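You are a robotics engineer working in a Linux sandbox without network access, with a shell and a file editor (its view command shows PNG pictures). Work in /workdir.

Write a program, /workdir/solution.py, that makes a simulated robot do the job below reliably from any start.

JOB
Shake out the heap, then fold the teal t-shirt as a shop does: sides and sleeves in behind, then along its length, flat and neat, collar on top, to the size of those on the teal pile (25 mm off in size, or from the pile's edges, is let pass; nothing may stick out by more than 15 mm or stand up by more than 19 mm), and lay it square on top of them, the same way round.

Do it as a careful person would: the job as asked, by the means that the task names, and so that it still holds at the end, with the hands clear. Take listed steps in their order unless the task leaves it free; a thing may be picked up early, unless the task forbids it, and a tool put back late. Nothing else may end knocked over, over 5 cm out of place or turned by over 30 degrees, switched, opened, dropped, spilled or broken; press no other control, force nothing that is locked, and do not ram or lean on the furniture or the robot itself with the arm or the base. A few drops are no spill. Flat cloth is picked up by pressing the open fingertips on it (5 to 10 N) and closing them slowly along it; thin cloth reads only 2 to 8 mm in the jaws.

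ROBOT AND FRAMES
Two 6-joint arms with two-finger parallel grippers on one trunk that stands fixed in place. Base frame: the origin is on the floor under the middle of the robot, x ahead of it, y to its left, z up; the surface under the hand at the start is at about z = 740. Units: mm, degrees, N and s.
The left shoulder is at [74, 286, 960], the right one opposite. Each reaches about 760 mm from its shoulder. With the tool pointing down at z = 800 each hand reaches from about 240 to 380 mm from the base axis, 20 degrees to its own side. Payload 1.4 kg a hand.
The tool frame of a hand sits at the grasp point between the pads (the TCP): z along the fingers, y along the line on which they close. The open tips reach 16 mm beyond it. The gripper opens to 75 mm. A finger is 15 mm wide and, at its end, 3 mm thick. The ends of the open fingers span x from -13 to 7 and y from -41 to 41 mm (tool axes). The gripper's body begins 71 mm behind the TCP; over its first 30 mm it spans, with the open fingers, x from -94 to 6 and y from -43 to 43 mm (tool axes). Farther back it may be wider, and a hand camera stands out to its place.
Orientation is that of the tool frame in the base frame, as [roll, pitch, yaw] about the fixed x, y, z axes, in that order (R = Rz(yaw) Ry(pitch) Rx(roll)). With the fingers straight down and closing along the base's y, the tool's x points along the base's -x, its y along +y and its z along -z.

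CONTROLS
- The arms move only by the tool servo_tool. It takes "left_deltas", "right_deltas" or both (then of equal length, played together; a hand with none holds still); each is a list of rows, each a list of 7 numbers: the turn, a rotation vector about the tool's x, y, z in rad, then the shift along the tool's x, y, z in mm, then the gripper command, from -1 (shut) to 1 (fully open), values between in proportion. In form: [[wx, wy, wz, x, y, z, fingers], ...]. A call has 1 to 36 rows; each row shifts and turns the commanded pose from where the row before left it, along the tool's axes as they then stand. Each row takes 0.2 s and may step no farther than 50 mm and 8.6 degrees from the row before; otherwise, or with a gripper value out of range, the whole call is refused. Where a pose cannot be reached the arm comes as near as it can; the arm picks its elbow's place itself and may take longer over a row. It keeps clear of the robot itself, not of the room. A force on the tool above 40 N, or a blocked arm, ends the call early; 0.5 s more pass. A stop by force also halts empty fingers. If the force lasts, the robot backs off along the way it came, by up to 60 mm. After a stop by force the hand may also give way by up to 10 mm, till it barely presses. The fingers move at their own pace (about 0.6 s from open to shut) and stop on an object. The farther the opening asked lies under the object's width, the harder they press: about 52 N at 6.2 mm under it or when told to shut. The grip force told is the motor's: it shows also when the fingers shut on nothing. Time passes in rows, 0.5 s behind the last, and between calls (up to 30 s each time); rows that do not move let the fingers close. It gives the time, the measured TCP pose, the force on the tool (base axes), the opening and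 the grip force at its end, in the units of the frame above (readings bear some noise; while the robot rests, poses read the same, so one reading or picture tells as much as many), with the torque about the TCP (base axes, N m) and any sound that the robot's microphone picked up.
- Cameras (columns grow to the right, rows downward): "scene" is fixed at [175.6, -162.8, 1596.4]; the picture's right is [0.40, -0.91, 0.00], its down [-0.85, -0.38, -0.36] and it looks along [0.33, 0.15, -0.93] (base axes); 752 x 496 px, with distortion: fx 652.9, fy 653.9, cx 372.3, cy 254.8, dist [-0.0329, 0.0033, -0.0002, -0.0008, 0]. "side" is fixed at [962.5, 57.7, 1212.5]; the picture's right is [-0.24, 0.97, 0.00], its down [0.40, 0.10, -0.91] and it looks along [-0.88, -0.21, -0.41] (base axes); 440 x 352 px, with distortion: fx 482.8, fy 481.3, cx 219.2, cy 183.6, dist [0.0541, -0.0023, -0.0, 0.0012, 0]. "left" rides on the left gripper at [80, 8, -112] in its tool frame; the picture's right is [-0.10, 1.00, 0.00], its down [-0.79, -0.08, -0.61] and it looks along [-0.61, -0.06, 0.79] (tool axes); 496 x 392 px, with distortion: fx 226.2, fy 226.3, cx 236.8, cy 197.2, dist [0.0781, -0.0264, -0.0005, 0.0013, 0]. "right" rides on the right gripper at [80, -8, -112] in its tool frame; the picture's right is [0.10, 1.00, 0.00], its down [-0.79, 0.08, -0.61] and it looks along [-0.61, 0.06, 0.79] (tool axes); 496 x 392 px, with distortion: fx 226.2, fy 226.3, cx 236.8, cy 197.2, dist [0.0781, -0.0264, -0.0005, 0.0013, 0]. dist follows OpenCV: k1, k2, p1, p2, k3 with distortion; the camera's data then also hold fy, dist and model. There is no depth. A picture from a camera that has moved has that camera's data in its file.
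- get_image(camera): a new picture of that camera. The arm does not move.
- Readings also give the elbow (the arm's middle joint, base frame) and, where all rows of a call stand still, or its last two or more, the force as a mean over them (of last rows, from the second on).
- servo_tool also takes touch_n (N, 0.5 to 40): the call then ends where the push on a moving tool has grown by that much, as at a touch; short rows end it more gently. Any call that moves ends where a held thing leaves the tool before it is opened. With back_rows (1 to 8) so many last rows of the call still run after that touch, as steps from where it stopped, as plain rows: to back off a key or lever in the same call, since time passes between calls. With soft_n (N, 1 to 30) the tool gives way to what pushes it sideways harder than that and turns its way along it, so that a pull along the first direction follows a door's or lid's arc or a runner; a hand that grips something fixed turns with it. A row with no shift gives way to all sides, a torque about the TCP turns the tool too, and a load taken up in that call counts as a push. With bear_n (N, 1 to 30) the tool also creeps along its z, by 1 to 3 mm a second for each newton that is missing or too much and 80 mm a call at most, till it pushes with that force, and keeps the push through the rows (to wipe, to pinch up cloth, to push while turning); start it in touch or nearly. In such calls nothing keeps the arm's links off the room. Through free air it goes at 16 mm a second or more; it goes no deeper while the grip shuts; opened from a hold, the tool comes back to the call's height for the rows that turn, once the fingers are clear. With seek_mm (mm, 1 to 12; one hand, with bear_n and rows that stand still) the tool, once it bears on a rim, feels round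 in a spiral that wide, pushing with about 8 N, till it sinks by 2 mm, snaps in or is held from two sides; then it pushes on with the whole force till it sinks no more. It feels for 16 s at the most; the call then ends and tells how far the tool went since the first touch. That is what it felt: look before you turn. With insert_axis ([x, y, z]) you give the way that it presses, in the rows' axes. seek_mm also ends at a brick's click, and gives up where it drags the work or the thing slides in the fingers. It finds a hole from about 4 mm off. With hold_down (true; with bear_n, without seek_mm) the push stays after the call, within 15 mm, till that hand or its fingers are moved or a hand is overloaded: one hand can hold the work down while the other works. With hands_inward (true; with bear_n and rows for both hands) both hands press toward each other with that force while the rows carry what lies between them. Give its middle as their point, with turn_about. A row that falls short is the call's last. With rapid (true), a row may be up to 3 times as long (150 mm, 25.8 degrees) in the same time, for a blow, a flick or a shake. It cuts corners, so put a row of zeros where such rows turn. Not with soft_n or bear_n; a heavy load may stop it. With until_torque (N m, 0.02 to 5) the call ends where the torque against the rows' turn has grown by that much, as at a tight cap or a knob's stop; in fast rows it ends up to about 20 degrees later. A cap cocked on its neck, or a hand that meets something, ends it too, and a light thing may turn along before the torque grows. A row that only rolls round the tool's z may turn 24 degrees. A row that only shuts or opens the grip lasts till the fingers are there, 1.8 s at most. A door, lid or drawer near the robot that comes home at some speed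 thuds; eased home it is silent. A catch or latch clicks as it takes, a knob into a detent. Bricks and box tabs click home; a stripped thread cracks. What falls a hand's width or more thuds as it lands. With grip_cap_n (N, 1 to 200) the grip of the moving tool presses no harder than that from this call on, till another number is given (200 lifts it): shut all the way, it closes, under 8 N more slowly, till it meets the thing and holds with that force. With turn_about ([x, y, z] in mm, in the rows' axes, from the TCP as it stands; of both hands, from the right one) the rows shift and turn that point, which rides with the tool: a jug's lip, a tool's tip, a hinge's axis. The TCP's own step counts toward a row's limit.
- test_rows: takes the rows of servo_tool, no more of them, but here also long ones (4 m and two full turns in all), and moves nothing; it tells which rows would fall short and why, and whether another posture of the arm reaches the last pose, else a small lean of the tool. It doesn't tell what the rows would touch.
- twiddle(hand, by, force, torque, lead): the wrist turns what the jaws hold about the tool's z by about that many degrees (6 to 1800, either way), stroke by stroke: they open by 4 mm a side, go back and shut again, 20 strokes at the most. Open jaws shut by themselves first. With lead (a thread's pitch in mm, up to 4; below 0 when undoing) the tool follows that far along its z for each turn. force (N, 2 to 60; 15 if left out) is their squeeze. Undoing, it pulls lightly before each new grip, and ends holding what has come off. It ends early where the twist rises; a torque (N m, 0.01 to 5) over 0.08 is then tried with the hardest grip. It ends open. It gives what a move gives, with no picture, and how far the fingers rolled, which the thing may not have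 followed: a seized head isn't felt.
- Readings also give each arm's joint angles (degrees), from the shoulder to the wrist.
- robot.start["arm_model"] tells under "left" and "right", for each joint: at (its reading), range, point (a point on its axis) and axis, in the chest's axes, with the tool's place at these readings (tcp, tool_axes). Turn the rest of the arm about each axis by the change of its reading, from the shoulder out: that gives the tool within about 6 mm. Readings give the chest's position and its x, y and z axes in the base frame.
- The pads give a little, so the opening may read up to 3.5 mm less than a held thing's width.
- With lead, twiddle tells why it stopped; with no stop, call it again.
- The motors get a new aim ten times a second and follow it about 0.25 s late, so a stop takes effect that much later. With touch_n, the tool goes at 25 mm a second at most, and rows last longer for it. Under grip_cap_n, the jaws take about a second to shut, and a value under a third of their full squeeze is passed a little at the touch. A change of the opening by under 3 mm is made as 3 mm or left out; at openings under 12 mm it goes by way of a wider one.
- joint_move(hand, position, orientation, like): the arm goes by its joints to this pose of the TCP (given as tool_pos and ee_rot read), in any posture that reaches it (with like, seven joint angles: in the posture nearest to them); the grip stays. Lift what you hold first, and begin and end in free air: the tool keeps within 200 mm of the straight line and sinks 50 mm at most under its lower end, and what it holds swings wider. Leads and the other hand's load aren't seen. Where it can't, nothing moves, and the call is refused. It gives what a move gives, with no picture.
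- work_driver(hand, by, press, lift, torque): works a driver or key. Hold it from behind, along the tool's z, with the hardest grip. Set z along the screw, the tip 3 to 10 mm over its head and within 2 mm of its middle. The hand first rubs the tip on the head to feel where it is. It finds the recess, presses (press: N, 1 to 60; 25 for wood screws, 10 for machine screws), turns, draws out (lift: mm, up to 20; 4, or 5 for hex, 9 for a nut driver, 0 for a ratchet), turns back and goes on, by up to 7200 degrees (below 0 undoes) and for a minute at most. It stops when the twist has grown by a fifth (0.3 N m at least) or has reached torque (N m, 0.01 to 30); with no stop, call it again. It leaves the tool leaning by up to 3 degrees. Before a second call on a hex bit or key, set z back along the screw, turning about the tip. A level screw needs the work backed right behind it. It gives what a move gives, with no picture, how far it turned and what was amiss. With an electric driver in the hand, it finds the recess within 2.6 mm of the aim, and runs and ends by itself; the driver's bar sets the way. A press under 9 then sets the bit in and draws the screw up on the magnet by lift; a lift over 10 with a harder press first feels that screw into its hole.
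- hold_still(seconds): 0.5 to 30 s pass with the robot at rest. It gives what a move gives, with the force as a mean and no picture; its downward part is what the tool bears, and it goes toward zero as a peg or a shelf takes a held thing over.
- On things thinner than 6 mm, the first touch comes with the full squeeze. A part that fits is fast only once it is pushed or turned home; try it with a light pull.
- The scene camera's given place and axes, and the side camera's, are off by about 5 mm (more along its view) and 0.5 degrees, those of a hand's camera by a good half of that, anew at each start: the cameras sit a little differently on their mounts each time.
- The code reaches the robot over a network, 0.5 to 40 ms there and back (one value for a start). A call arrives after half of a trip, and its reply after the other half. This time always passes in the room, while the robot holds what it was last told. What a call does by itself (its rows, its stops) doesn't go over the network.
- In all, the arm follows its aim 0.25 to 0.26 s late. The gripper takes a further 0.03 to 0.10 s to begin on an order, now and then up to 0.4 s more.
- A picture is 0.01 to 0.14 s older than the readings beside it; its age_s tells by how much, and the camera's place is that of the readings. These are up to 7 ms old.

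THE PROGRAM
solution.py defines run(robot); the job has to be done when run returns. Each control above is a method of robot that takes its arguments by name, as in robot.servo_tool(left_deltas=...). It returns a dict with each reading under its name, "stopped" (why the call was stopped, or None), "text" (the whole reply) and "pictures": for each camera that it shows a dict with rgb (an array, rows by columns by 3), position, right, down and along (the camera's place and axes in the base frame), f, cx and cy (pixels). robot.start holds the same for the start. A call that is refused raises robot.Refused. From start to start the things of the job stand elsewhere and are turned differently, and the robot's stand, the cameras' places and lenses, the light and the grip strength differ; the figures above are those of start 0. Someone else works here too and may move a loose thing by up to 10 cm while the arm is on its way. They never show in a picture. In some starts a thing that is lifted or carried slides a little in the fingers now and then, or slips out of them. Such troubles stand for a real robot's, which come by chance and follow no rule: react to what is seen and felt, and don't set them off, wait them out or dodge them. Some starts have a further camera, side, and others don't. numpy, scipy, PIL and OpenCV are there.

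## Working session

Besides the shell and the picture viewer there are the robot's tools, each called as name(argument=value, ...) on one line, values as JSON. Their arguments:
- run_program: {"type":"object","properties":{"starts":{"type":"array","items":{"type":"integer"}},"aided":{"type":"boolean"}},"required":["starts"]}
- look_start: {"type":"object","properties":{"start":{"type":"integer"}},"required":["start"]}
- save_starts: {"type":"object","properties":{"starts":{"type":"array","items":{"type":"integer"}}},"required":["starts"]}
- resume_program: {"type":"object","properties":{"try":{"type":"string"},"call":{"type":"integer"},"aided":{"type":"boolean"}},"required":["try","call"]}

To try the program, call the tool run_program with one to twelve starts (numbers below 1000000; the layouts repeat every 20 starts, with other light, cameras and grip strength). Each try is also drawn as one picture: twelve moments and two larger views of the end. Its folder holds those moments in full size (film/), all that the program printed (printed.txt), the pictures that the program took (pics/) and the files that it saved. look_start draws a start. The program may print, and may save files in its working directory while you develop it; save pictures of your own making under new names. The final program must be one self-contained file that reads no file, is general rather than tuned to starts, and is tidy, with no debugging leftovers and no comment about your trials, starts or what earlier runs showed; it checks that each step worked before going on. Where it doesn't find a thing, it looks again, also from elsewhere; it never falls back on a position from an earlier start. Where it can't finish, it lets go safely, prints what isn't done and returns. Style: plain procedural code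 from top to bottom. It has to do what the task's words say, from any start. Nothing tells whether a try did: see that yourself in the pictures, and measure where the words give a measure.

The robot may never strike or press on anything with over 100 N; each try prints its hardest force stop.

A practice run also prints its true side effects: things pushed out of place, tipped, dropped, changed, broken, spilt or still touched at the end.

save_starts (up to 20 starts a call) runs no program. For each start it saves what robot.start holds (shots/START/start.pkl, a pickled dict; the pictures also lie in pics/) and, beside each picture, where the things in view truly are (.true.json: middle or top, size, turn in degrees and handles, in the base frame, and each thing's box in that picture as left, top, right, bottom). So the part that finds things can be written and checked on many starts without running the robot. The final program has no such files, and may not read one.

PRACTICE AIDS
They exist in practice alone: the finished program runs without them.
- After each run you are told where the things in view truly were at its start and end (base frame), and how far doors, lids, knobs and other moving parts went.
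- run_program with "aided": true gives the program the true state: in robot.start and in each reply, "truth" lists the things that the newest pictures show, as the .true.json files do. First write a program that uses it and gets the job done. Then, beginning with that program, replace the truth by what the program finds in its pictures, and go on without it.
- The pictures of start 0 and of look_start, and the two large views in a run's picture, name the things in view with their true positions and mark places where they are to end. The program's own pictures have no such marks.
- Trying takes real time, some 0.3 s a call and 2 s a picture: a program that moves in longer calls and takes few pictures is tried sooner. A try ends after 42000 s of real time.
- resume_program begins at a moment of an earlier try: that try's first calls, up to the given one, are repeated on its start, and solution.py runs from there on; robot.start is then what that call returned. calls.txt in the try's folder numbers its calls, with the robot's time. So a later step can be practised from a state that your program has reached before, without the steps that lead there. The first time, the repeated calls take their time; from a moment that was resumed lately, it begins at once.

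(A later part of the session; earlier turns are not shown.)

View /workdir/w/o.png

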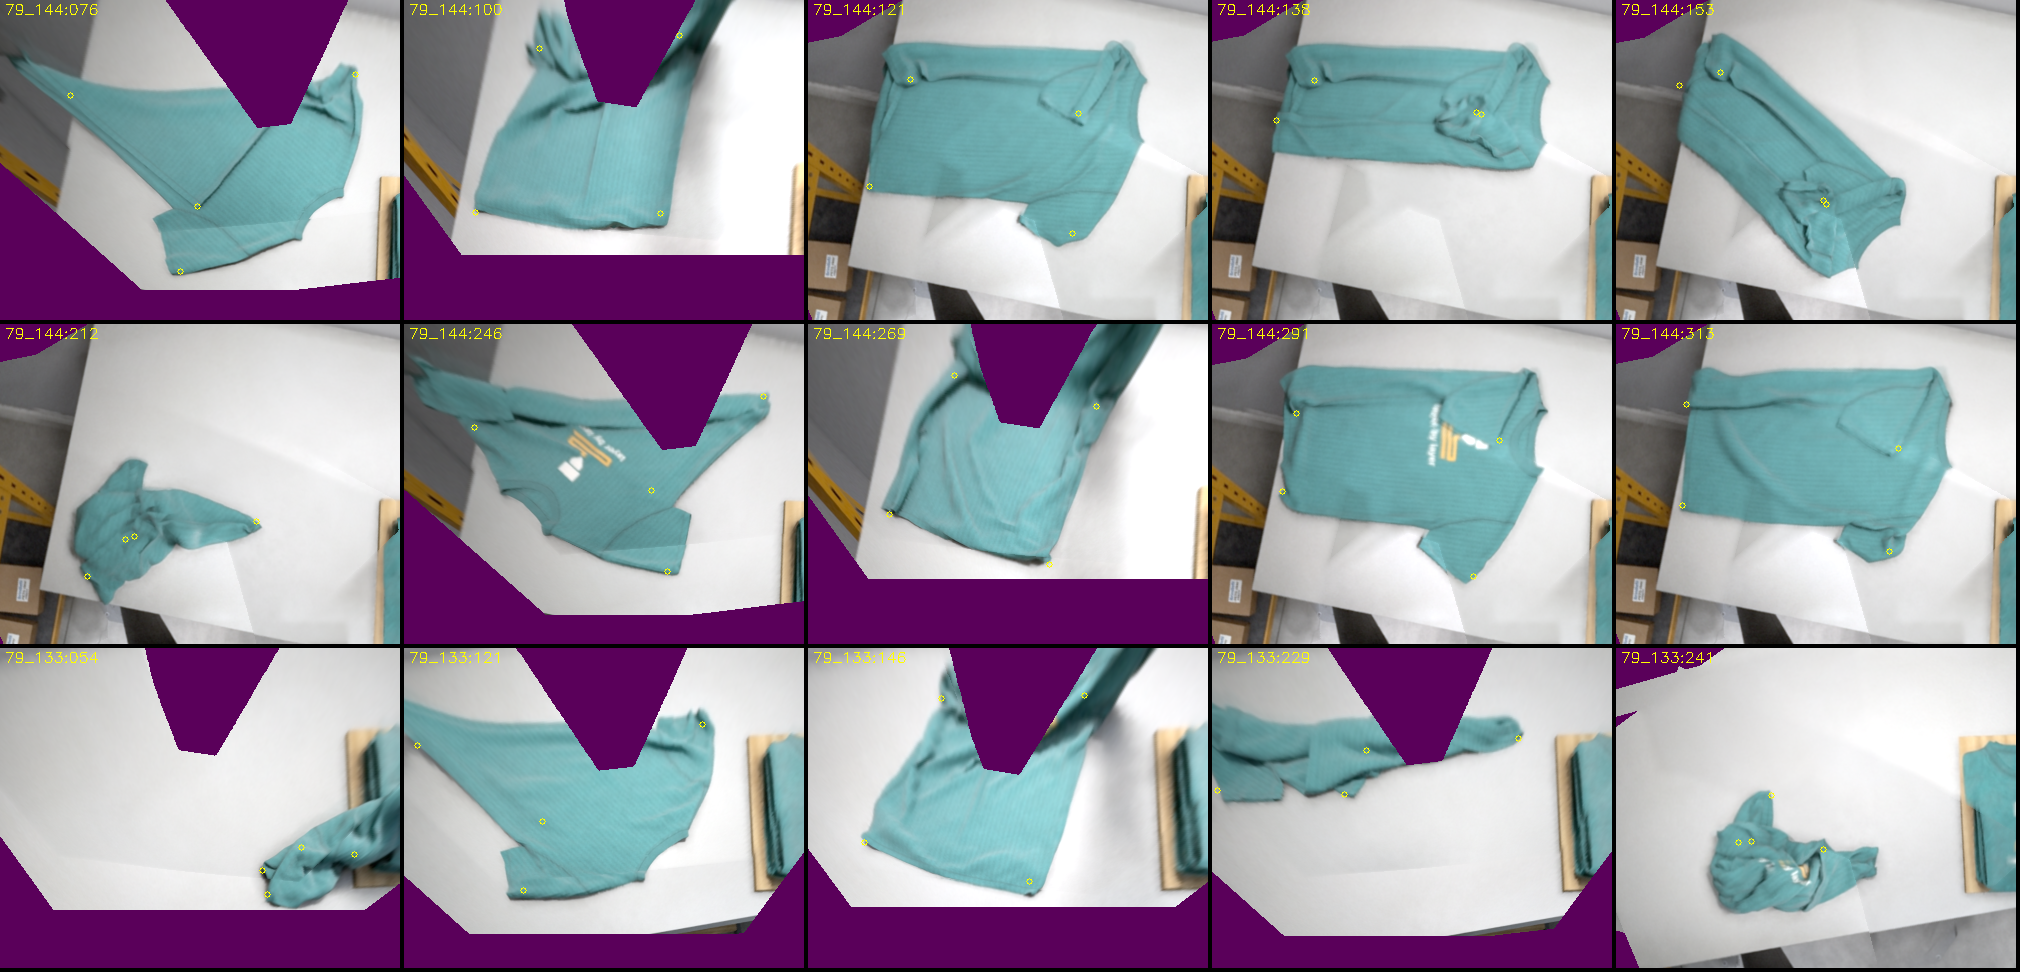

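```bash
cd /workdir; wc -l w/parts/*.py; cat w/parts/a_motion.py
```

```text
  178 w/parts/a_motion.py
  299 w/parts/b_see.py
  247 w/parts/c_hands.py
  571 w/parts/d_shirt.py
 1295 total
import re
from contextlib import suppress

import cv2
import numpy as np
from scipy import ndimage
from scipy.optimize import least_squares
from scipy.spatial.transform import Rotation

TABLE_Z = 740.0
HANDS = ("left", "right")
SIDE = {"left": 1.0, "right": -1.0}
UP = np.array([0.0, 0.0, 1.0])

# Joint ranges that are used (turntable, shoulder, elbow, wrist pitch, wrist yaw, roll).
JOINT_LOW = np.array([-100, -80, 27, -84, -80, -115.0])
JOINT_HIGH = np.array([100, 112, 160, 85, 80, 115.0])
REST = {"left": (-8, -10, 85, 75, 0, 0), "right": (0, -10, 85, 75, 0, 0)}

robot = None
aim = {}        # hand -> [position, rotation, grip], as last commanded
readings = {}   # the newest readings
rolls = dict.fromkeys(HANDS, 0.0)   # how far each hand is rolled about its fingers, camera inward
holding = set()   # the hands that hold cloth
# How things truly stand against their readings. For a hand: the six joints' offsets (degrees) and the
# arm's shift (mm); then, for every camera, its turn (degrees) and shift (mm) on its mount.
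errors = {"left": np.zeros(15), "right": np.zeros(15), "scene": np.zeros(6)}


class Trouble(Exception):
    """A step did not work; the hands let go and the job is looked at anew."""


# ---------------------------------------------------------------- arm geometry

def unit(degrees):
    return np.array([np.cos(np.radians(degrees)), np.sin(np.radians(degrees))])


def bearing(v):
    return np.degrees(np.arctan2(v[1], v[0]))


def wrap(degrees):
    return (degrees + 180) % 360 - 180


def at_height(xy, z):
    return np.array([xy[0], xy[1], z], float)


def shoulder(hand):
    return np.array([60.0, 300.0 * SIDE[hand], 960.0])


def reach(hand, spot):
    return np.linalg.norm(spot - shoulder(hand)[:2], axis=-1)


def tool_axes(heading, tilt, roll=0):
    """Fingers down, swung up by tilt towards heading; but for a roll, the jaws close level and across it."""
    h, t = np.broadcast_arrays(np.radians(heading), np.radians(tilt))
    z = np.stack([np.sin(t) * np.cos(h), np.sin(t) * np.sin(h), -np.cos(t)], -1)
    y = np.stack([-np.sin(h), np.cos(h), np.zeros(h.shape)], -1)
    return np.stack([np.cross(y, z), y, z], -1) @ Rotation.from_euler("z", roll, degrees=True).as_matrix()


def joints_for(hand, position, axes):
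    """Joint angles for one pose, or for a stack of poses."""
    x, z = axes[..., 0], axes[..., 2]
    wrist = position - 166.2 * z - 44.4 * x - shoulder(hand)
    turn = np.arctan2(wrist[..., 1], wrist[..., 0])
    out = np.stack([np.cos(turn), np.sin(turn), np.zeros(turn.shape)], -1)
    yaw = np.arcsin(np.clip((z * np.cross(UP, out)).sum(-1), -1, 1))
    pitch = (np.arctan2((z * out).sum(-1), z[..., 2]) + np.pi / 2) % (2 * np.pi) - np.pi / 2
    r = np.hypot(wrist[..., 0], wrist[..., 1]) - 20 - 74 * np.sin(pitch)
    h = wrist[..., 2] - 74 * np.cos(pitch)
    bend = np.arccos(np.clip((r * r + h * h - 264 ** 2 - 252.3 ** 2) / (2 * 264 * 252.3), -1, 1))
    lift = np.arctan2(r, h) - np.arctan2(252.3 * np.sin(bend), 264 + 252.3 * np.cos(bend))
    elbow = bend + np.radians(13.76)
    x0 = np.cos(pitch)[..., None] * out - np.sin(pitch)[..., None] * UP
    roll = np.arctan2((x * np.cross(z, x0)).sum(-1), (x * x0).sum(-1))
    return np.degrees(np.stack([turn, lift, elbow, pitch - lift - elbow, yaw, roll], -1))


def pose_for(hand, joints):
    """The pose for one set of joint angles, or for a stack of them."""
    turn, lift, elbow, wrist_pitch, yaw, roll = np.split(np.radians(joints), 6, -1)
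    out = np.cos(turn) * (1, 0, 0) + np.sin(turn) * (0, 1, 0)
    pitch = lift + elbow + wrist_pitch
    upper, fore, last, x0 = (np.sin(a) * out + np.cos(a) * UP
                             for a in (lift, lift + elbow - np.radians(13.76), pitch, pitch + np.pi / 2))
    wrist = shoulder(hand) + 20 * out + 264 * upper + 252.3 * fore + 74 * last
    z = np.cos(yaw) * last + np.sin(yaw) * np.cross(UP, out)
    x = np.cos(roll) * x0 + np.sin(roll) * np.cross(z, x0)
    return wrist + 166.2 * z + 44.4 * x, np.stack([x, np.cross(z, x), z], -1)


def arm_shift(hand, error):
    """The arms are set up so that the joints' offsets do not move a hand that points down straight ahead."""
    ahead = np.array([0, 20, 108, 52, 0, 0.0])
    return error[6:9] + pose_for(hand, ahead)[0] - pose_for(hand, ahead + error[:6])[0]


def true_pose(hand, joints, error=None):
    error = errors[hand] if error is None else error
    position, axes = pose_for(hand, joints + error[:6])
    return position + arm_shift(hand, error), axes


def true_joints(hand, position, axes):
    """The joint readings at which the tool truly has this pose."""
    return joints_for(hand, position - arm_shift(hand, errors[hand]), axes) - errors[hand][:6]


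def in_range(joints):
    return ((joints >= JOINT_LOW) & (joints <= JOINT_HIGH)).all(-1)


# ---------------------------------------------------------------- moving

def measured(hand):
    return np.array(readings[hand + "_tool_pos"], float)


def adopt_measured(hand):
    aim[hand][0] = measured(hand)
    aim[hand][1] = Rotation.from_euler("xyz", readings[hand + "_ee_rot"], degrees=True).as_matrix()


def play(poses, grip=None):
    """Runs the hands through their poses, one a row, and checks that they got there."""
    done = 0
    while done < len(next(iter(poses.values()))):
        deltas = {}
        for hand, path in poses.items():
            rows = []
            for position, axes in path[done:done + 36]:
                last_position, last_axes, last_grip = aim[hand]
                aim[hand] = [position, axes, last_grip if grip is None or hand in holding else grip]
                rows.append([*Rotation.from_matrix(last_axes.T @ axes).as_rotvec(),
                             *(last_axes.T @ (position - last_position)), aim[hand][2]])
            deltas[hand + "_deltas"] = np.array(rows, float).tolist()
        steps = np.vstack(list(deltas.values()))
        rapid = bool(np.linalg.norm(steps[:, 3:6], axis=1).max() > 49
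                     or np.linalg.norm(steps[:, :3], axis=1).max() > np.radians(8.4))
        reply = robot.servo_tool(rapid=rapid, **deltas)
        readings.update(reply)
        short = re.search(r"out of reach\D*(\d+)", reply["text"])   # such a row is the call's last
        done += int(short[1]) if short else len(rows)
        missed = max(np.linalg.norm(measured(hand) - path[done - 1][0]) for hand, path in poses.items())
        if reply["stopped"] or short or missed > 100:
            for hand in poses:
                adopt_measured(hand)
            if reply["stopped"] or missed > 40:
                raise Trouble(reply["stopped"] or "an arm fell short of its aim")
        for hand in sorted(holding):
            if readings[hand + "_grip_width"] < 0.5:
                holding.discard(hand)
                raise Trouble(f"the {hand} hand has lost the cloth")


def sweep(routes, pace=100, grip=None, rest=0):
    """Moves the hands together through lists of joint angles, at most pace mm a row."""
    current = {hand: joints_for(hand, *aim[hand][:2]) for hand in routes}
    poses = {hand: [] for hand in routes}
    for leg in zip(*routes.values()):
        goal = dict(zip(routes, np.array(leg, float)))
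        count = 1
        for hand in routes:
            samples = [pose_for(hand, q) for q in np.linspace(current[hand], goal[hand], 7)]
            for (p0, r0), (p1, r1) in zip(samples, samples[1:]):
                turn = np.degrees(Rotation.from_matrix(r0.T @ r1).magnitude())
                count = max(count, int(np.ceil(6 * max(np.linalg.norm(p1 - p0) / pace, turn / 20))))
        for hand in routes:
            poses[hand] += [pose_for(hand, q) for q in np.linspace(current[hand], goal[hand], count + 1)[1:]]
        current = goal
    play({hand: path + path[-1:] * rest for hand, path in poses.items()}, grip)
```

```bash
cd /workdir; cat w/parts/b_see.py
```

```text
from a_motion import *
# ---------------------------------------------------------------- outlines on the table

TABLE_SIZE = (800.0, 1400.0)
BOARD_SIZE = (392.0, 322.0)
PILE_SIZE = (372.0, 286.0)
PILE_Z = TABLE_Z + 47
# Landmarks: their size, the layer of a picture that shows their edge, its height and its least step.
TABLE = {"table": (TABLE_SIZE, "light", TABLE_Z, 0.12)}
BOARD = {"board": (BOARD_SIZE, "wood", TABLE_Z + 5, 0.35)}

# The map of the table top: cell size, and the place of every cell.
CELL = 2.5
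MAP_ORIGIN = np.array([50.0, -1000.0])
MAP_XY = MAP_ORIGIN + CELL * np.moveaxis(np.mgrid[:440, :640], 0, -1)


def rectangle(length, width):
    return np.array([(-1, -1), (1, -1), (1, 1), (-1, 1), (-1, -1)]) * (length / 2, width / 2)


def turned(points, degrees):
    c, s = unit(degrees)
    return np.asarray(points, float) @ np.array([[c, s], [-s, c]])


def placed(points, pose):
    """From a thing's own frame to the base frame; pose is x, y and turn."""
    return turned(points, pose[2]) + pose[:2]


def local(points, pose):
    return turned(np.asarray(points, float) - pose[:2], -pose[2])


def inside(points, pose, size, margin=0):
    return (np.abs(local(points, pose)) < np.array(size) / 2 - margin).all(-1)


def beads(corners, spacing):
    """Points along a counter-clockwise line of corners, and their outward normals."""
    points, normals = [], []
    for a, b in zip(corners[:-1], corners[1:]):
        length = np.linalg.norm(b - a)
        count = max(1, round(length / spacing))
        points += [a + (b - a) * (k + 0.5) / count for k in range(count)]
        normals += [turned((b - a) / length, -90)] * count
    return np.array(points), np.array(normals)


def on_map(field, points):
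    cells = (np.asarray(points, float) - MAP_ORIGIN) / CELL
    return ndimage.map_coordinates(np.asarray(field, np.float32), np.moveaxis(cells, -1, 0).reshape(2, -1),
                                   order=1).reshape(cells.shape[:-1])


def slopes_of(field, band):
    """The field's gradient on a map of half the size, smoothed over band mm; nan counts as no slope."""
    slopes = np.gradient(cv2.GaussianBlur(np.asarray(field, np.float32), (5, 5), 1)[::2, ::2])
    return np.array([cv2.GaussianBlur(np.nan_to_num(slope), (0, 0), band / CELL / 2) for slope in slopes])


def best_poses(slopes, points, normals, turns):
    """For each turn, the place where a field falls off most across the outline; best first."""
    shape = (384, 480)
    spectra = np.fft.rfft2(slopes, shape)
    found = []
    for turn in turns:
        cells = np.round(turned(points, turn) / (2 * CELL)).astype(int) % shape
        kernel = np.zeros((2, *shape), np.float32)
        np.add.at(kernel, (slice(None), *cells.T), -turned(normals, turn).T)
        score = np.fft.irfft2((spectra * np.fft.rfft2(kernel).conj()).sum(0), shape)
        score = score[:slopes.shape[1], :slopes.shape[2]]
        cell = np.unravel_index(score.argmax(), score.shape)
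        found.append((score[cell], np.array([*(MAP_ORIGIN + 2 * CELL * np.array(cell)), turn])))
    return [pose for _, pose in sorted(found, key=lambda item: -item[0])]


def edge_offsets(value_at, points, normals, reach, least):
    """How far along each normal the value falls most steeply; nan where it does not."""
    steps = np.arange(-reach - 4, reach + 4.01, 1.0)
    values = value_at(points[:, None] + normals[:, None] * steps[:, None])
    falls = ndimage.gaussian_filter1d(values[:, :-8] - values[:, 8:], 1.5, axis=1)
    best = np.nan_to_num(falls).argmax(1)
    sure = (falls[np.arange(len(best)), best] > least) & (best > 0) & (best < falls.shape[1] - 1)
    return np.where(sure, steps[best + 4], np.nan)


def settle(field, points, normals, pose, reaches=(25, 12, 8)):
    """Draws an outline onto the field's edge; gives the pose and what is left at each point."""
    def offsets(reach):
        return edge_offsets(lambda p: on_map(field, p), placed(points, pose), turned(normals, pose[2]), reach, 0.3)

    pose = np.array(pose, float)
    for reach in reaches:
        off = offsets(reach)
        sure = np.isfinite(off)
        if sure.sum() < 5:
            break
        across = turned(normals[sure], pose[2])
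        goal = placed(points[sure], pose) + across * off[sure, None]
        pose = pose + least_squares(
            lambda step: np.r_[((placed(points[sure], pose + step) - goal) * across).sum(1), 0.05 * step],
            np.zeros(3), loss="cauchy", f_scale=reach / 3).x
    return pose, offsets(30)


# ---------------------------------------------------------------- seeing

# Two postures of both arms; their four pictures cover the part of the table that is in reach.
VIEWS = ({"left": (2, 25, 79, 71, -43, -100), "right": (52, -2, 91, 74, -28, -106)},
         {"left": (-55, 3, 69, 79, 37, 110), "right": (-16, 24, 60, 82, -24, -110)})
# Lower views, like the stances of the work, that serve to calibrate the arms: left x, y, heading, tilt.
NEAR_VIEWS = ((300, 300, 0, 0), (600, 300, 0, 30), (300, 200, 60, 0), (350, 330, -70, 0))
# What the shut gripper hides of its own camera's picture, in focal lengths from the centre.
GRIPPER_SHADOW = np.array([(-0.08, -0.22), (0.08, -0.22), (0.38, 0.22), (0.44, 0.41), (0.86, 0.45),
                           (0.86, 1.5), (-0.86, 1.5), (-0.86, 0.45), (-0.44, 0.41), (-0.38, 0.22)])
BEAM = (160.0, 440.0, 900.0)   # how far the robot's own beam reaches ahead, sideways and up

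# How large each part of a camera's error is likely to be.
HAND_SPREAD = np.array([0.5, 0.5, 0.5, 3.5, 1.5, 3.5, 2.5, 2.5, 2.5, 0.3, 0.3, 0.3, 2, 2, 2.5])
SPREAD = {"left": HAND_SPREAD, "right": HAND_SPREAD, "scene": np.array([0.35, 0.35, 0.35, 3.5, 3.5, 3.5])}

world = {}   # the poses of the table, the board and the pile, as last seen


def prepare(picture, camera, joints=None):
    """Adds to a picture its brightness, tealness and woodness, and how far each pixel is from its rims."""
    rgb = picture["rgb"].astype(np.float32)
    clear = np.ones(rgb.shape[:2], np.uint8)
    if camera in HANDS:
        shadow = GRIPPER_SHADOW * picture["f"] + (picture["cx"], picture["cy"])
        cv2.fillPoly(clear, [shadow.round().astype(np.int32)], 0)
    bright, spread = rgb.mean(2), np.ptp(rgb, axis=2)
    plain = (clear > 0) & (spread < 0.35 * bright)
    white = np.median(rgb[plain & (bright >= np.percentile(bright[plain], 60))], axis=0)
    red, green, blue = np.moveaxis(cv2.GaussianBlur(rgb / white, (0, 0), 0.6), -1, 0)
    light = np.log((red + green + blue) / 3 + 0.05)
    teal = np.clip((np.minimum(green, 1.15 * blue) - red) / (green + red + 0.08) / 0.27, 0, 1)
    return {**picture, "camera": camera, "joints": joints,
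            "colour": np.dstack([red, green, blue]),
            "light": light, "teal": teal,
            "cloth": np.where((teal < 0.4) & (light < -1.1), np.float32("nan"), teal),
            "wood": np.clip((red - blue) / (red + blue + 0.15) / 0.27, 0, 1),
            "clear": cv2.distanceTransform(np.pad(clear, 1), cv2.DIST_L2, 3)[1:-1, 1:-1]}


def eye(picture, error=None):
    """True place and axes of the camera that took a picture."""
    camera = picture["camera"]
    error = errors[camera] if error is None else error
    place, axes = np.array(picture["position"]), np.array([picture["right"], picture["down"], picture["along"]]).T
    if camera in HANDS:
        read_tool, read_axes = pose_for(camera, picture["joints"])
        true_tool, true_axes = true_pose(camera, picture["joints"], error)
        turn = true_axes @ read_axes.T
        place, axes = true_tool + turn @ (place - read_tool), turn @ axes
    return place + axes @ error[-3:], axes @ cv2.Rodrigues(np.radians(error[-6:-3]))[0]


def in_picture(picture, layer, points, z, error=None):
    """A layer of the picture at points of a level plane; nan where these are not in view."""
    place, axes = eye(picture, error)
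    rays = (points - place[:2]) @ axes[:2] + (z - place[2]) * axes[2]
    x, y = np.moveaxis(np.clip(rays[..., :2] / np.maximum(rays[..., 2:], 1), -1.4, 1.4), -1, 0)
    k1, k2, p1, p2, k3 = picture["dist"]
    r2 = x * x + y * y
    scale = 1 + k1 * r2 + k2 * r2 ** 2 + k3 * r2 ** 3
    u = (picture["f"] * (x * scale + 2 * p1 * x * y + p2 * (r2 + 2 * x * x)) + picture["cx"]).astype(np.float32)
    v = (picture["fy"] * (y * scale + p1 * (r2 + 2 * y * y) + 2 * p2 * x * y) + picture["cy"]).astype(np.float32)
    passing = place[:2] + (points - place[:2]) * (place[2] - BEAM[2]) / (place[2] - z)
    hidden = (passing[..., 0] < BEAM[0]) & (np.abs(passing[..., 1]) < BEAM[1])
    values = cv2.remap(picture[layer], u, v, cv2.INTER_LINEAR)
    values[hidden | (r2 > 1.95) | (cv2.remap(picture["clear"], u, v, cv2.INTER_LINEAR) < 2)] = np.nan
    return values


def chart(pictures, layer, z, past_pile=False):
    """Maps a layer at height z, each cell mostly from the picture that sees it best; nan where none does."""
    total, weights = 0, 0
    for picture in pictures:
        place, _ = eye(picture)
        slant = np.linalg.norm(MAP_XY - place[:2], axis=-1) / (place[2] - z)
        margin = np.nan_to_num(in_picture(picture, "clear", MAP_XY, z))
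        values = in_picture(picture, layer, MAP_XY, z)
        weight = np.minimum(margin / 15, 1) ** 2 / (0.4 + slant ** 2) ** 4
        if past_pile:
            for height in (z, PILE_Z):
                passing = place[:2] + (MAP_XY - place[:2]) * (place[2] - height) / (place[2] - z)
                weight *= ~inside(passing, world["board"], BOARD_SIZE, -5)
        weight = (weight[..., None] if values.ndim == 3 else weight) * np.isfinite(values)
        total, weights = total + weight * np.nan_to_num(values), weights + weight
    return (total / np.where(weights > 1e-8, weights, np.nan)).astype(np.float32)


def sightings(picture, landmarks, reach):
    """Rays to where a picture shows the landmarks' edges, with the points of the edges that they belong to."""
    place, axes = eye(picture)
    for name, (size, layer, z, least) in landmarks.items():
        points, normals = beads(rectangle(*size), 12)
        where, across = placed(points, world[name]), turned(normals, world[name][2])
        off = edge_offsets(lambda p: in_picture(picture, layer, p, z), where, across, reach, least)
        rays = np.c_[where + across * off[:, None], np.full(len(off), z)] - place
        pixel = np.maximum((rays ** 2).sum(1) / (place[2] - z) / 230, 1.2)
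        shaded = (normals[:, 0] > 0.5) & (name == "table")   # the wall's shadow blurs the far edge
        sure = pixel < 9
        yield name, z, rays[sure] @ axes, points[sure], normals[sure], (pixel + 12 * shaded)[sure]


def align(pictures, landmarks, reaches, cameras=()):
    """Adjusts the landmarks' poses, and these cameras' errors, till all pictures agree on the landmarks' edges."""
    unknowns = {**{camera: errors[camera] for camera in cameras}, **{name: world[name] for name in landmarks}}
    state = np.concatenate(list(unknowns.values()))
    cuts = np.cumsum([len(value) for value in unknowns.values()])[:-1]
    prior = np.diag(np.concatenate([SPREAD[camera] ** -2 for camera in cameras] + [np.zeros(3 * len(landmarks))]))

    def misfit(values):
        trial, terms = dict(zip(unknowns, np.split(values, cuts))), []
        for picture, edges in zip(pictures, seen):
            place, axes = eye(picture, trial.get(picture["camera"]))
            for name, z, rays, points, normals, pixel in edges:
                rays = rays @ axes.T
                hits = place[:2] + rays[:, :2] * (z - place[2]) / rays[:, 2:]
                terms.append(((local(hits, trial[name]) - points) * normals).sum(1) / pixel)
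        return np.concatenate(terms)

    for reach in reaches:
        seen = [list(sightings(picture, landmarks, reach)) for picture in pictures]
        off = misfit(state)
        slopes = np.array([misfit(state + nudge) - off for nudge in 0.01 * np.eye(len(state))]).T / 0.01
        step = np.zeros(len(state))
        for tolerance in np.geomspace(reach / 3, max(0.5, reach / 12), 12):
            weighted = slopes.T * 0.3 / tolerance ** 2 / (1 + ((off + slopes @ step) / tolerance) ** 2)
            step = -np.linalg.solve(weighted @ slopes + prior + 1e-3 * np.eye(len(state)),
                                    weighted @ off + prior @ state)
        state = state + step
        for name, value in zip(unknowns, np.split(state, cuts)):
            (errors if name in errors else world)[name] = value


def best_wrist(pictures, landmarks):
    """Tries all likely offsets of a wrist and gives those that show the landmarks' edges best."""
    trials = np.mgrid[-9:9.1:1, -4:4.1:1, -10:10.1:1.25].reshape(3, -1).T @ np.eye(3, len(HAND_SPREAD), 3)
    oddness = ((trials / HAND_SPREAD) ** 2).sum(1)
    trials, score = trials[oddness < 10], -oddness[oddness < 10] / 4
    for name, (size, layer, z, least) in landmarks.items():
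        points, normals = beads(rectangle(*size), 25)
        where, across = placed(points, world[name]), turned(normals, world[name][2])
        line = where[:, None] + across[:, None] * np.array([-35, -12, 12])[:, None]
        for index, trial in enumerate(trials):
            for picture in pictures:
                deep, inside, outside = in_picture(picture, layer, line, z, trial).T
                score[index] += np.nansum(np.clip((inside - outside) / least, 0, 2) * (deep > outside))
    return trials[score.argmax()]


def calibrate(high, low):
    """Finds the table, the board, and how the arms and cameras truly stand against their readings."""
    slopes = sum(slopes_of(in_picture(picture, "light", MAP_XY, TABLE_Z), 20) for picture in high)
    world["table"] = best_poses(slopes, *beads(rectangle(*TABLE_SIZE), 20), range(-30, 31, 2))[0]
    align(high, TABLE, (80, 60, 40, 20), errors)
    slopes = sum(slopes_of(in_picture(picture, "teal", MAP_XY, PILE_Z), 15) for picture in high)
    world["board"] = best_poses(slopes, *beads(rectangle(*PILE_SIZE), 10), range(-44, 45, 2))[0]
    align(high, TABLE | BOARD, (35, 20), errors)
    for hand in HANDS:
        errors[hand] = best_wrist([picture for picture in high if picture["camera"] == hand], TABLE | BOARD)
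    align(high + low, TABLE | BOARD, (30, 25, 20, 12, 8, 6, 6), errors)


def find_board(pictures):
    wood = np.where(inside(MAP_XY, world["table"], TABLE_SIZE, -40), chart(pictures, "wood", TABLE_Z + 5), np.nan)
    world["board"] = best_poses(slopes_of(wood, 5), *beads(rectangle(*BOARD_SIZE), 10), range(-44, 45, 2))[0]
    align(pictures, BOARD, (15, 8, 6))


def take_picture(camera):
    joints = joints_for(camera, *aim[camera][:2]) if camera in HANDS else None
    return prepare(robot.get_image(camera=camera)["pictures"][camera], camera, joints)


def look(hands=HANDS):
    """Pictures of the table from above, by the cameras of these empty hands."""
    pictures = []
    for view in VIEWS:
        sweep({hand: [view[hand]] for hand in hands}, grip=-1, rest=1)
        pictures += [take_picture(hand) for hand in hands]
    sweep({hand: [REST[hand]] for hand in hands})
    return pictures


def find_bearings():
    """Looks from above and from nearby, and calibrates by what is seen."""
    high, low = [take_picture("scene")] + look(), []
    for x, y, heading, tilt in NEAR_VIEWS:
        sweep({hand: [joints_for(hand, np.array([x, y * SIDE[hand], 940.0]), tool_axes(heading * SIDE[hand], tilt))]
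               for hand in HANDS}, rest=1)
        low += [take_picture(hand) for hand in HANDS]
    sweep({hand: [REST[hand]] for hand in HANDS})
    calibrate(high, low)
```

```bash
cd /workdir; cat w/parts/c_hands.py
```

```text
from b_see import *
# ---------------------------------------------------------------- working with the fingertips

FINGER = 14.0   # from the grasp point to where cloth is held, along the fingers
SLANT = 0.55   # how far off square the board can be pushed
# The hand's camera, body and wrist: where they are on the tool, how far the robot's beam keeps them off, and their girth.
BULKY_PARTS = (((80, 0, -112), (201, 490, 892), 30), ((-44, 0, -100), (252, 540, 1060), 55), ((-44, 0, -166), (0, 0, 0), 55))
SWIVELS, TILTS = np.meshgrid(np.arange(-90, 91, 5.0), np.arange(-51, 124, 3.0), indexing="ij")


def tip_of(hand, read=False):
    """Where the fingertips are told to be, or where they are read to be, corrected."""
    axes = Rotation.from_euler("xyz", readings[hand + "_ee_rot"], degrees=True).as_matrix()
    position, axes = true_pose(hand, joints_for(hand, *((measured(hand), axes) if read else aim[hand][:2])))
    return position + FINGER * axes[:, 2]


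def stance(hand):
    """Heading and tilt of the tool, as it is told to be."""
    axes = true_pose(hand, joints_for(hand, *aim[hand][:2]))[1]
    heading = wrap(bearing(axes[:, :2] @ unit(90 + rolls[hand] * SIDE[hand])) - 90)
    return heading, np.degrees(np.arctan2(axes[:2, 2] @ unit(heading), -axes[2, 2]))


def clear_of_shelf(place, girth):
    """Furniture may stand a hand's width beyond the table's left end."""
    return local(place, world["table"])[..., 1] < TABLE_SIZE[1] / 2 + 60 - girth


def options(hand, tip, heading, firmness=1.0, lean=0, roll=0, finger=FINGER):
    """Joint angles and awkwardness of every stance that puts the fingertips here; inf where none does."""
    axes = tool_axes(heading + SWIVELS, TILTS, -roll * SIDE[hand])
    joints = true_joints(hand, tip - finger * axes[..., 2], axes)
    room = np.minimum(joints - JOINT_LOW, JOINT_HIGH - joints)
    clear = room.min(-1) > 0
    for corner, gap in (((100, 0, -112), 22), ((0, 50, -75), -8), ((0, -50, -75), -8)):
        place = at_height(tip, max(tip[2], TABLE_Z + 6)) + axes @ np.subtract(corner, (0, 0, finger))
        clear &= place[..., 2] > gap + np.where(inside(place[..., :2], world["board"], PILE_SIZE, -15), PILE_Z, TABLE_Z)
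    tool, axes = pose_for(hand, joints)
    clear &= reach(hand, (tool - axes @ (44.4, 0, 166.2))[..., :2]) > 80   # the wrist keeps off the turntable's axis
    elbow = shoulder(hand)[:2] + np.moveaxis((20 + 324 * unit(joints[..., 1])[1]) * unit(joints[..., 0]), 0, -1)
    clear &= clear_of_shelf(elbow, 50)
    for part, keep_out, girth in BULKY_PARTS:
        place = tool + axes @ part
        clear &= (np.abs(place) > keep_out).any(-1) & clear_of_shelf(place[..., :2], girth)
    cost = firmness * (SWIVELS / 20) ** 2 + ((TILTS - lean) / (12 if lean else 50)) ** 2
    cost += (np.maximum(0, 10 - room) ** 2).sum(-1) / 60
    return joints, np.where(clear, cost, np.inf)


def awkwardness(hand, tip, heading=0.0, firmness=1.0, lean=0, roll=0):
    return options(hand, tip, heading, firmness, lean, roll)[1].min()


def postures(hand, tips, turns, firmness, start=None):
    """The smoothest and least awkward joint angles along a path of the fingertips; a turn is heading, lean and roll."""
    def change(swivel, tilt):
        return ((SWIVELS - swivel) / 5) ** 2 + ((TILTS - tilt) / 6) ** 2

    totals, choices = [], []
    total = np.zeros(SWIVELS.shape) if start is None else change(start[0] - turns[0][0], start[1])
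    steps = -np.add.outer(np.arange(-3, 4) ** 2, (np.arange(-6, 7) / 2) ** 2)
    for tip, (heading, lean, roll) in zip(tips, turns):
        joints, cost = options(hand, tip, heading, firmness, lean, roll)
        total = ndimage.grey_erosion(total, structure=steps, mode="nearest") + cost
        if not np.isfinite(total.min()):
            raise Trouble(f"the {hand} hand cannot reach {np.round(tip)}")
        totals.append(total)
        choices.append(joints)
    path, onward = [], 0
    for total, joints in zip(totals[::-1], choices[::-1]):
        best = np.unravel_index((total + onward).argmin(), total.shape)
        onward = change(SWIVELS[best], TILTS[best])
        path.append(joints[best])
    return path[::-1]


def carry(paths, headings=None, pace=45, firmness=1.0, lean=0, rolled=()):
    """Moves the fingertips together along lines of points, turning evenly to the given headings and rolls."""
    rolled = rolls | dict(zip(HANDS, rolled))
    corners = {hand: np.array([tip_of(hand), *path], float) for hand, path in paths.items()}
    legs = np.max([np.linalg.norm(np.diff(points, axis=0), axis=1) for points in corners.values()], axis=0)
    turn = max(abs(heading - stance(hand)[0]) for hand, heading in headings.items()) if headings else 0
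    counts = np.ceil(np.maximum(legs / pace, turn / 8 * legs / (legs.sum() + 1e-6))).clip(1).astype(int)
    routes = {}
    for hand, points in corners.items():
        tips = np.vstack([np.linspace(a, b, count + 1)[1:] for a, b, count in zip(points, points[1:], counts)])
        heading, tilt = stance(hand)
        turns = np.linspace((heading, tilt if lean else 0, rolls[hand]),
                            (headings[hand] if headings else heading, lean, rolled[hand]), len(tips) + 1)
        routes[hand] = postures(hand, tips, turns[1:], firmness, (heading, tilt))
    rolls.update(rolled)
    sweep(routes, 140)


def shift(moves, grip=None, rows=1):
    """Small moves of the hands that leave their turn as it is."""
    play({hand: [(aim[hand][0] + np.array(move) * k / rows, aim[hand][1]) for k in range(1, rows + 1)]
          for hand, move in moves.items()}, grip)


def ease_off(hands):
    """Takes the push off hands that press on the table, so that they do not spring aside when they rise."""
    shift({hand: measured(hand) - aim[hand][0] for hand in hands}, rows=2)


def retire(hands):
    """Takes empty hands up and back to where they rest."""
    routes = {}
    for hand in hands:
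        joints = joints_for(hand, *aim[hand][:2])
        raised = joints - (0, 25, 0, 0, 0, 0) if aim[hand][0][2] < 1000 else joints
        routes[hand] = [raised, REST[hand]]
    sweep(routes)


def peek(hand, spot, offsets=(-90, 90)):
    """Pictures of the table before and behind a spot, by the camera of an empty hand."""
    pictures = []
    for offset in offsets:
        joints, cost = options(hand, at_height(np.add(spot, (offset, 0)), TABLE_Z), 0, 3, finger=320)
        sweep({hand: [joints[np.unravel_index(cost.argmin(), cost.shape)]]}, grip=-1, rest=1)
        pictures.append(take_picture(hand))
    return pictures


def hover(spots, headings, grip, firmness, lean=0, roll=0, height=18):
    """Brings open hands from above to just over their spots."""
    routes = {}
    for hand, spot in spots.items():
        tips = [at_height(spot, TABLE_Z + height + above) for above in (152, 102, 52, 0)]
        routes[hand] = postures(hand, tips, [(headings[hand], lean, roll)] * 4, firmness)
        rolls[hand] = roll
    sweep({hand: route[:3] for hand, route in routes.items()}, grip=grip)
    sweep({hand: route[3:] for hand, route in routes.items()}, pace=30)


def press(spots, force=8):
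    """Lowers the fingertips onto their spots till they bear on the table with about this force."""
    unloaded, give, paths = {}, {}, {}
    for hand, spot in spots.items():
        unloaded[hand] = readings[hand + "_contact_force"][2]
        # mm for each newton: the soft arm gives way upward and outward
        give[hand] = at_height(0.55 * unit(bearing(spot - shoulder(hand)[:2])), 1) * reach(hand, spot) ** 2 / 100000
        touch = aim[hand][0] + at_height(0.7 * (spot - tip_of(hand, read=True)[:2]).clip(-10, 10), TABLE_Z - 4 - tip_of(hand)[2])
        paths[hand] = [(place, aim[hand][1]) for place in ((aim[hand][0] + touch) / 2, touch, touch - 0.65 * force * give[hand])]
    play(paths)
    excess = {hand: np.clip(readings[hand + "_contact_force"][2] - unloaded[hand] - force, -4, 6) for hand in spots}
    if max(map(abs, excess.values())) > 2:
        shift({hand: excess[hand] * give[hand] for hand in spots})


def pinch(spots, headings, opening=0.4, firmness=1.0, lean=0, least=1.0):
    """Presses the open fingertips on the cloth and shuts them across the heading, till they hold at least so many mm."""
    hover(spots, headings, opening, firmness, lean)
    for wider in (0.2, 0.4, 0.4):
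        press(spots)
        shift(dict.fromkeys(spots, (0, 0, 0)), grip=-1)
        holding.update(hand for hand in spots if readings[hand + "_grip_width"] > least)
        spots = {hand: spot for hand, spot in spots.items() if hand not in holding}
        if not spots:
            return
        shift(dict.fromkeys(spots, (0, 0, 0)), grip=opening + wider)
        shift({hand: (0, 0, TABLE_Z + 25 - tip_of(hand)[2]) for hand in spots}, rows=3)
    raise Trouble("the fingers did not pick up the cloth")


def let_go(hands):
    """Opens the hands and draws them up."""
    holding.difference_update(hands)
    shift({hand: (0, 0, 0) for hand in hands}, grip=0.1)
    carry({hand: [at_height(tip_of(hand), max(tip_of(hand)[2] + 30, TABLE_Z + 200))] for hand in hands}, pace=40, firmness=0.3)


def gap():
    return np.linalg.norm(tip_of("left", read=True) - tip_of("right", read=True))


def pull_taut():
    """Moves the hands apart till the cloth between them holds them back; gives its length."""
    across = tip_of("left") - tip_of("right")
    across /= np.linalg.norm(across)
    while gap() < 860:
        strain = np.linalg.norm(tip_of("left") - tip_of("right")) - gap()
        if strain > 30:
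            return gap()
        carry({hand: [tip_of(hand) + (50 - strain) / 2 * SIDE[hand] * across] for hand in HANDS}, firmness=0.3)
    raise Trouble("the hands do not hold the same cloth")


def shake(hands, stroke, times=2):
    carry({hand: [tip_of(hand) + np.array(stroke) * out for out in (1, 1, 0, 0) * times] for hand in hands},
          pace=140, firmness=0.3)


def slide(hand, spot, poses, heading, opening):
    """Slides cloth through poses under the fingertips; the spot and the heading are in its own frame."""
    hover({hand: placed(spot, poses[0])}, {hand: poses[0][2] + heading}, opening, 3, height=35)
    carry({hand: [at_height(placed(spot, poses[0]), TABLE_Z - 7)]}, pace=15, firmness=3)
    spot = local(tip_of(hand, read=True)[:2], poses[0])
    carry({hand: [at_height(placed(spot, pose), TABLE_Z - 7) for pose in poses[1:]]}, {hand: poses[-1][2] + heading}, 32, 3)
    shift({hand: at_height(placed(spot, poses[-1]) - tip_of(hand, read=True)[:2], 0)})
    ease_off([hand])
    carry({hand: [tip_of(hand) + z * UP for z in (50, 180)]})
    retire([hand])


def moved(pose, step):
    """A pose shifted along its own axes."""
    return np.array([*placed(step, pose), pose[2]])


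def pivoted(pose, pivot, turn):
    """A pose swung about one of its own points till it has this turn."""
    return moved(np.array([*placed(pivot, pose), turn]), np.negative(pivot))


def push_line(board, goal):
    """Where a fingertip starts, meets the board's long edge and ends, to push it to the goal and turn it on the way."""
    ahead, aside = local(goal[:2], board)
    if abs(aside) < 20 < abs(ahead):   # lengthwise it can only be moved in a zigzag
        ahead, aside = ahead / 2, np.copysign(ahead / 2 / SLANT, -200 - board[1])
    side, turn = np.sign(aside), np.clip(np.radians(goal[2] - board[2]) / abs(aside), -0.0022, 0.0022)
    way = np.array([np.clip(ahead / abs(aside) + side * turn * BOARD_SIZE[1] / 2, -SLANT, SLANT), side])
    contact = -way * (BOARD_SIZE[1] / 2 + 3) + (BOARD_SIZE[1] / 2 * turn * aside / np.expm1(abs(aside) / 215), 0)
    for nearer in range(0, 201, 20):
        line = placed(contact - (nearer, 0) + np.outer([-16, 0, min(abs(aside) + 16, 260 - nearer)], way), board)
        if awkwardness("right", at_height(line[0], TABLE_Z), board[2], 10) < 8:
            return line
    raise Trouble("the board's edge is out of reach")


def move_board(goal, good=lambda pose: False):
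    """Pushes the board towards a goal with the right hand's shut fingers till it is seen in a good place."""
    for _ in range(9):
        board = world["board"]
        if good(board) or np.abs(local(goal[:2], board)).max() <= 20:
            return
        print('board', board, 'goal', goal)
        start, contact, end = push_line(board, goal)
        hover({"right": start}, {"right": board[2]}, -1, 10)
        carry({"right": [at_height(point, TABLE_Z + 1) for point in (start, end)]}, {"right": board[2]}, 15, 10)
        clear = end + start - contact
        carry({"right": [at_height(clear, TABLE_Z + 10), at_height(clear, TABLE_Z + 190)]}, firmness=3)
        retire(["right"])
        find_board(look())
    raise Trouble("the board would not slide to its place")
```

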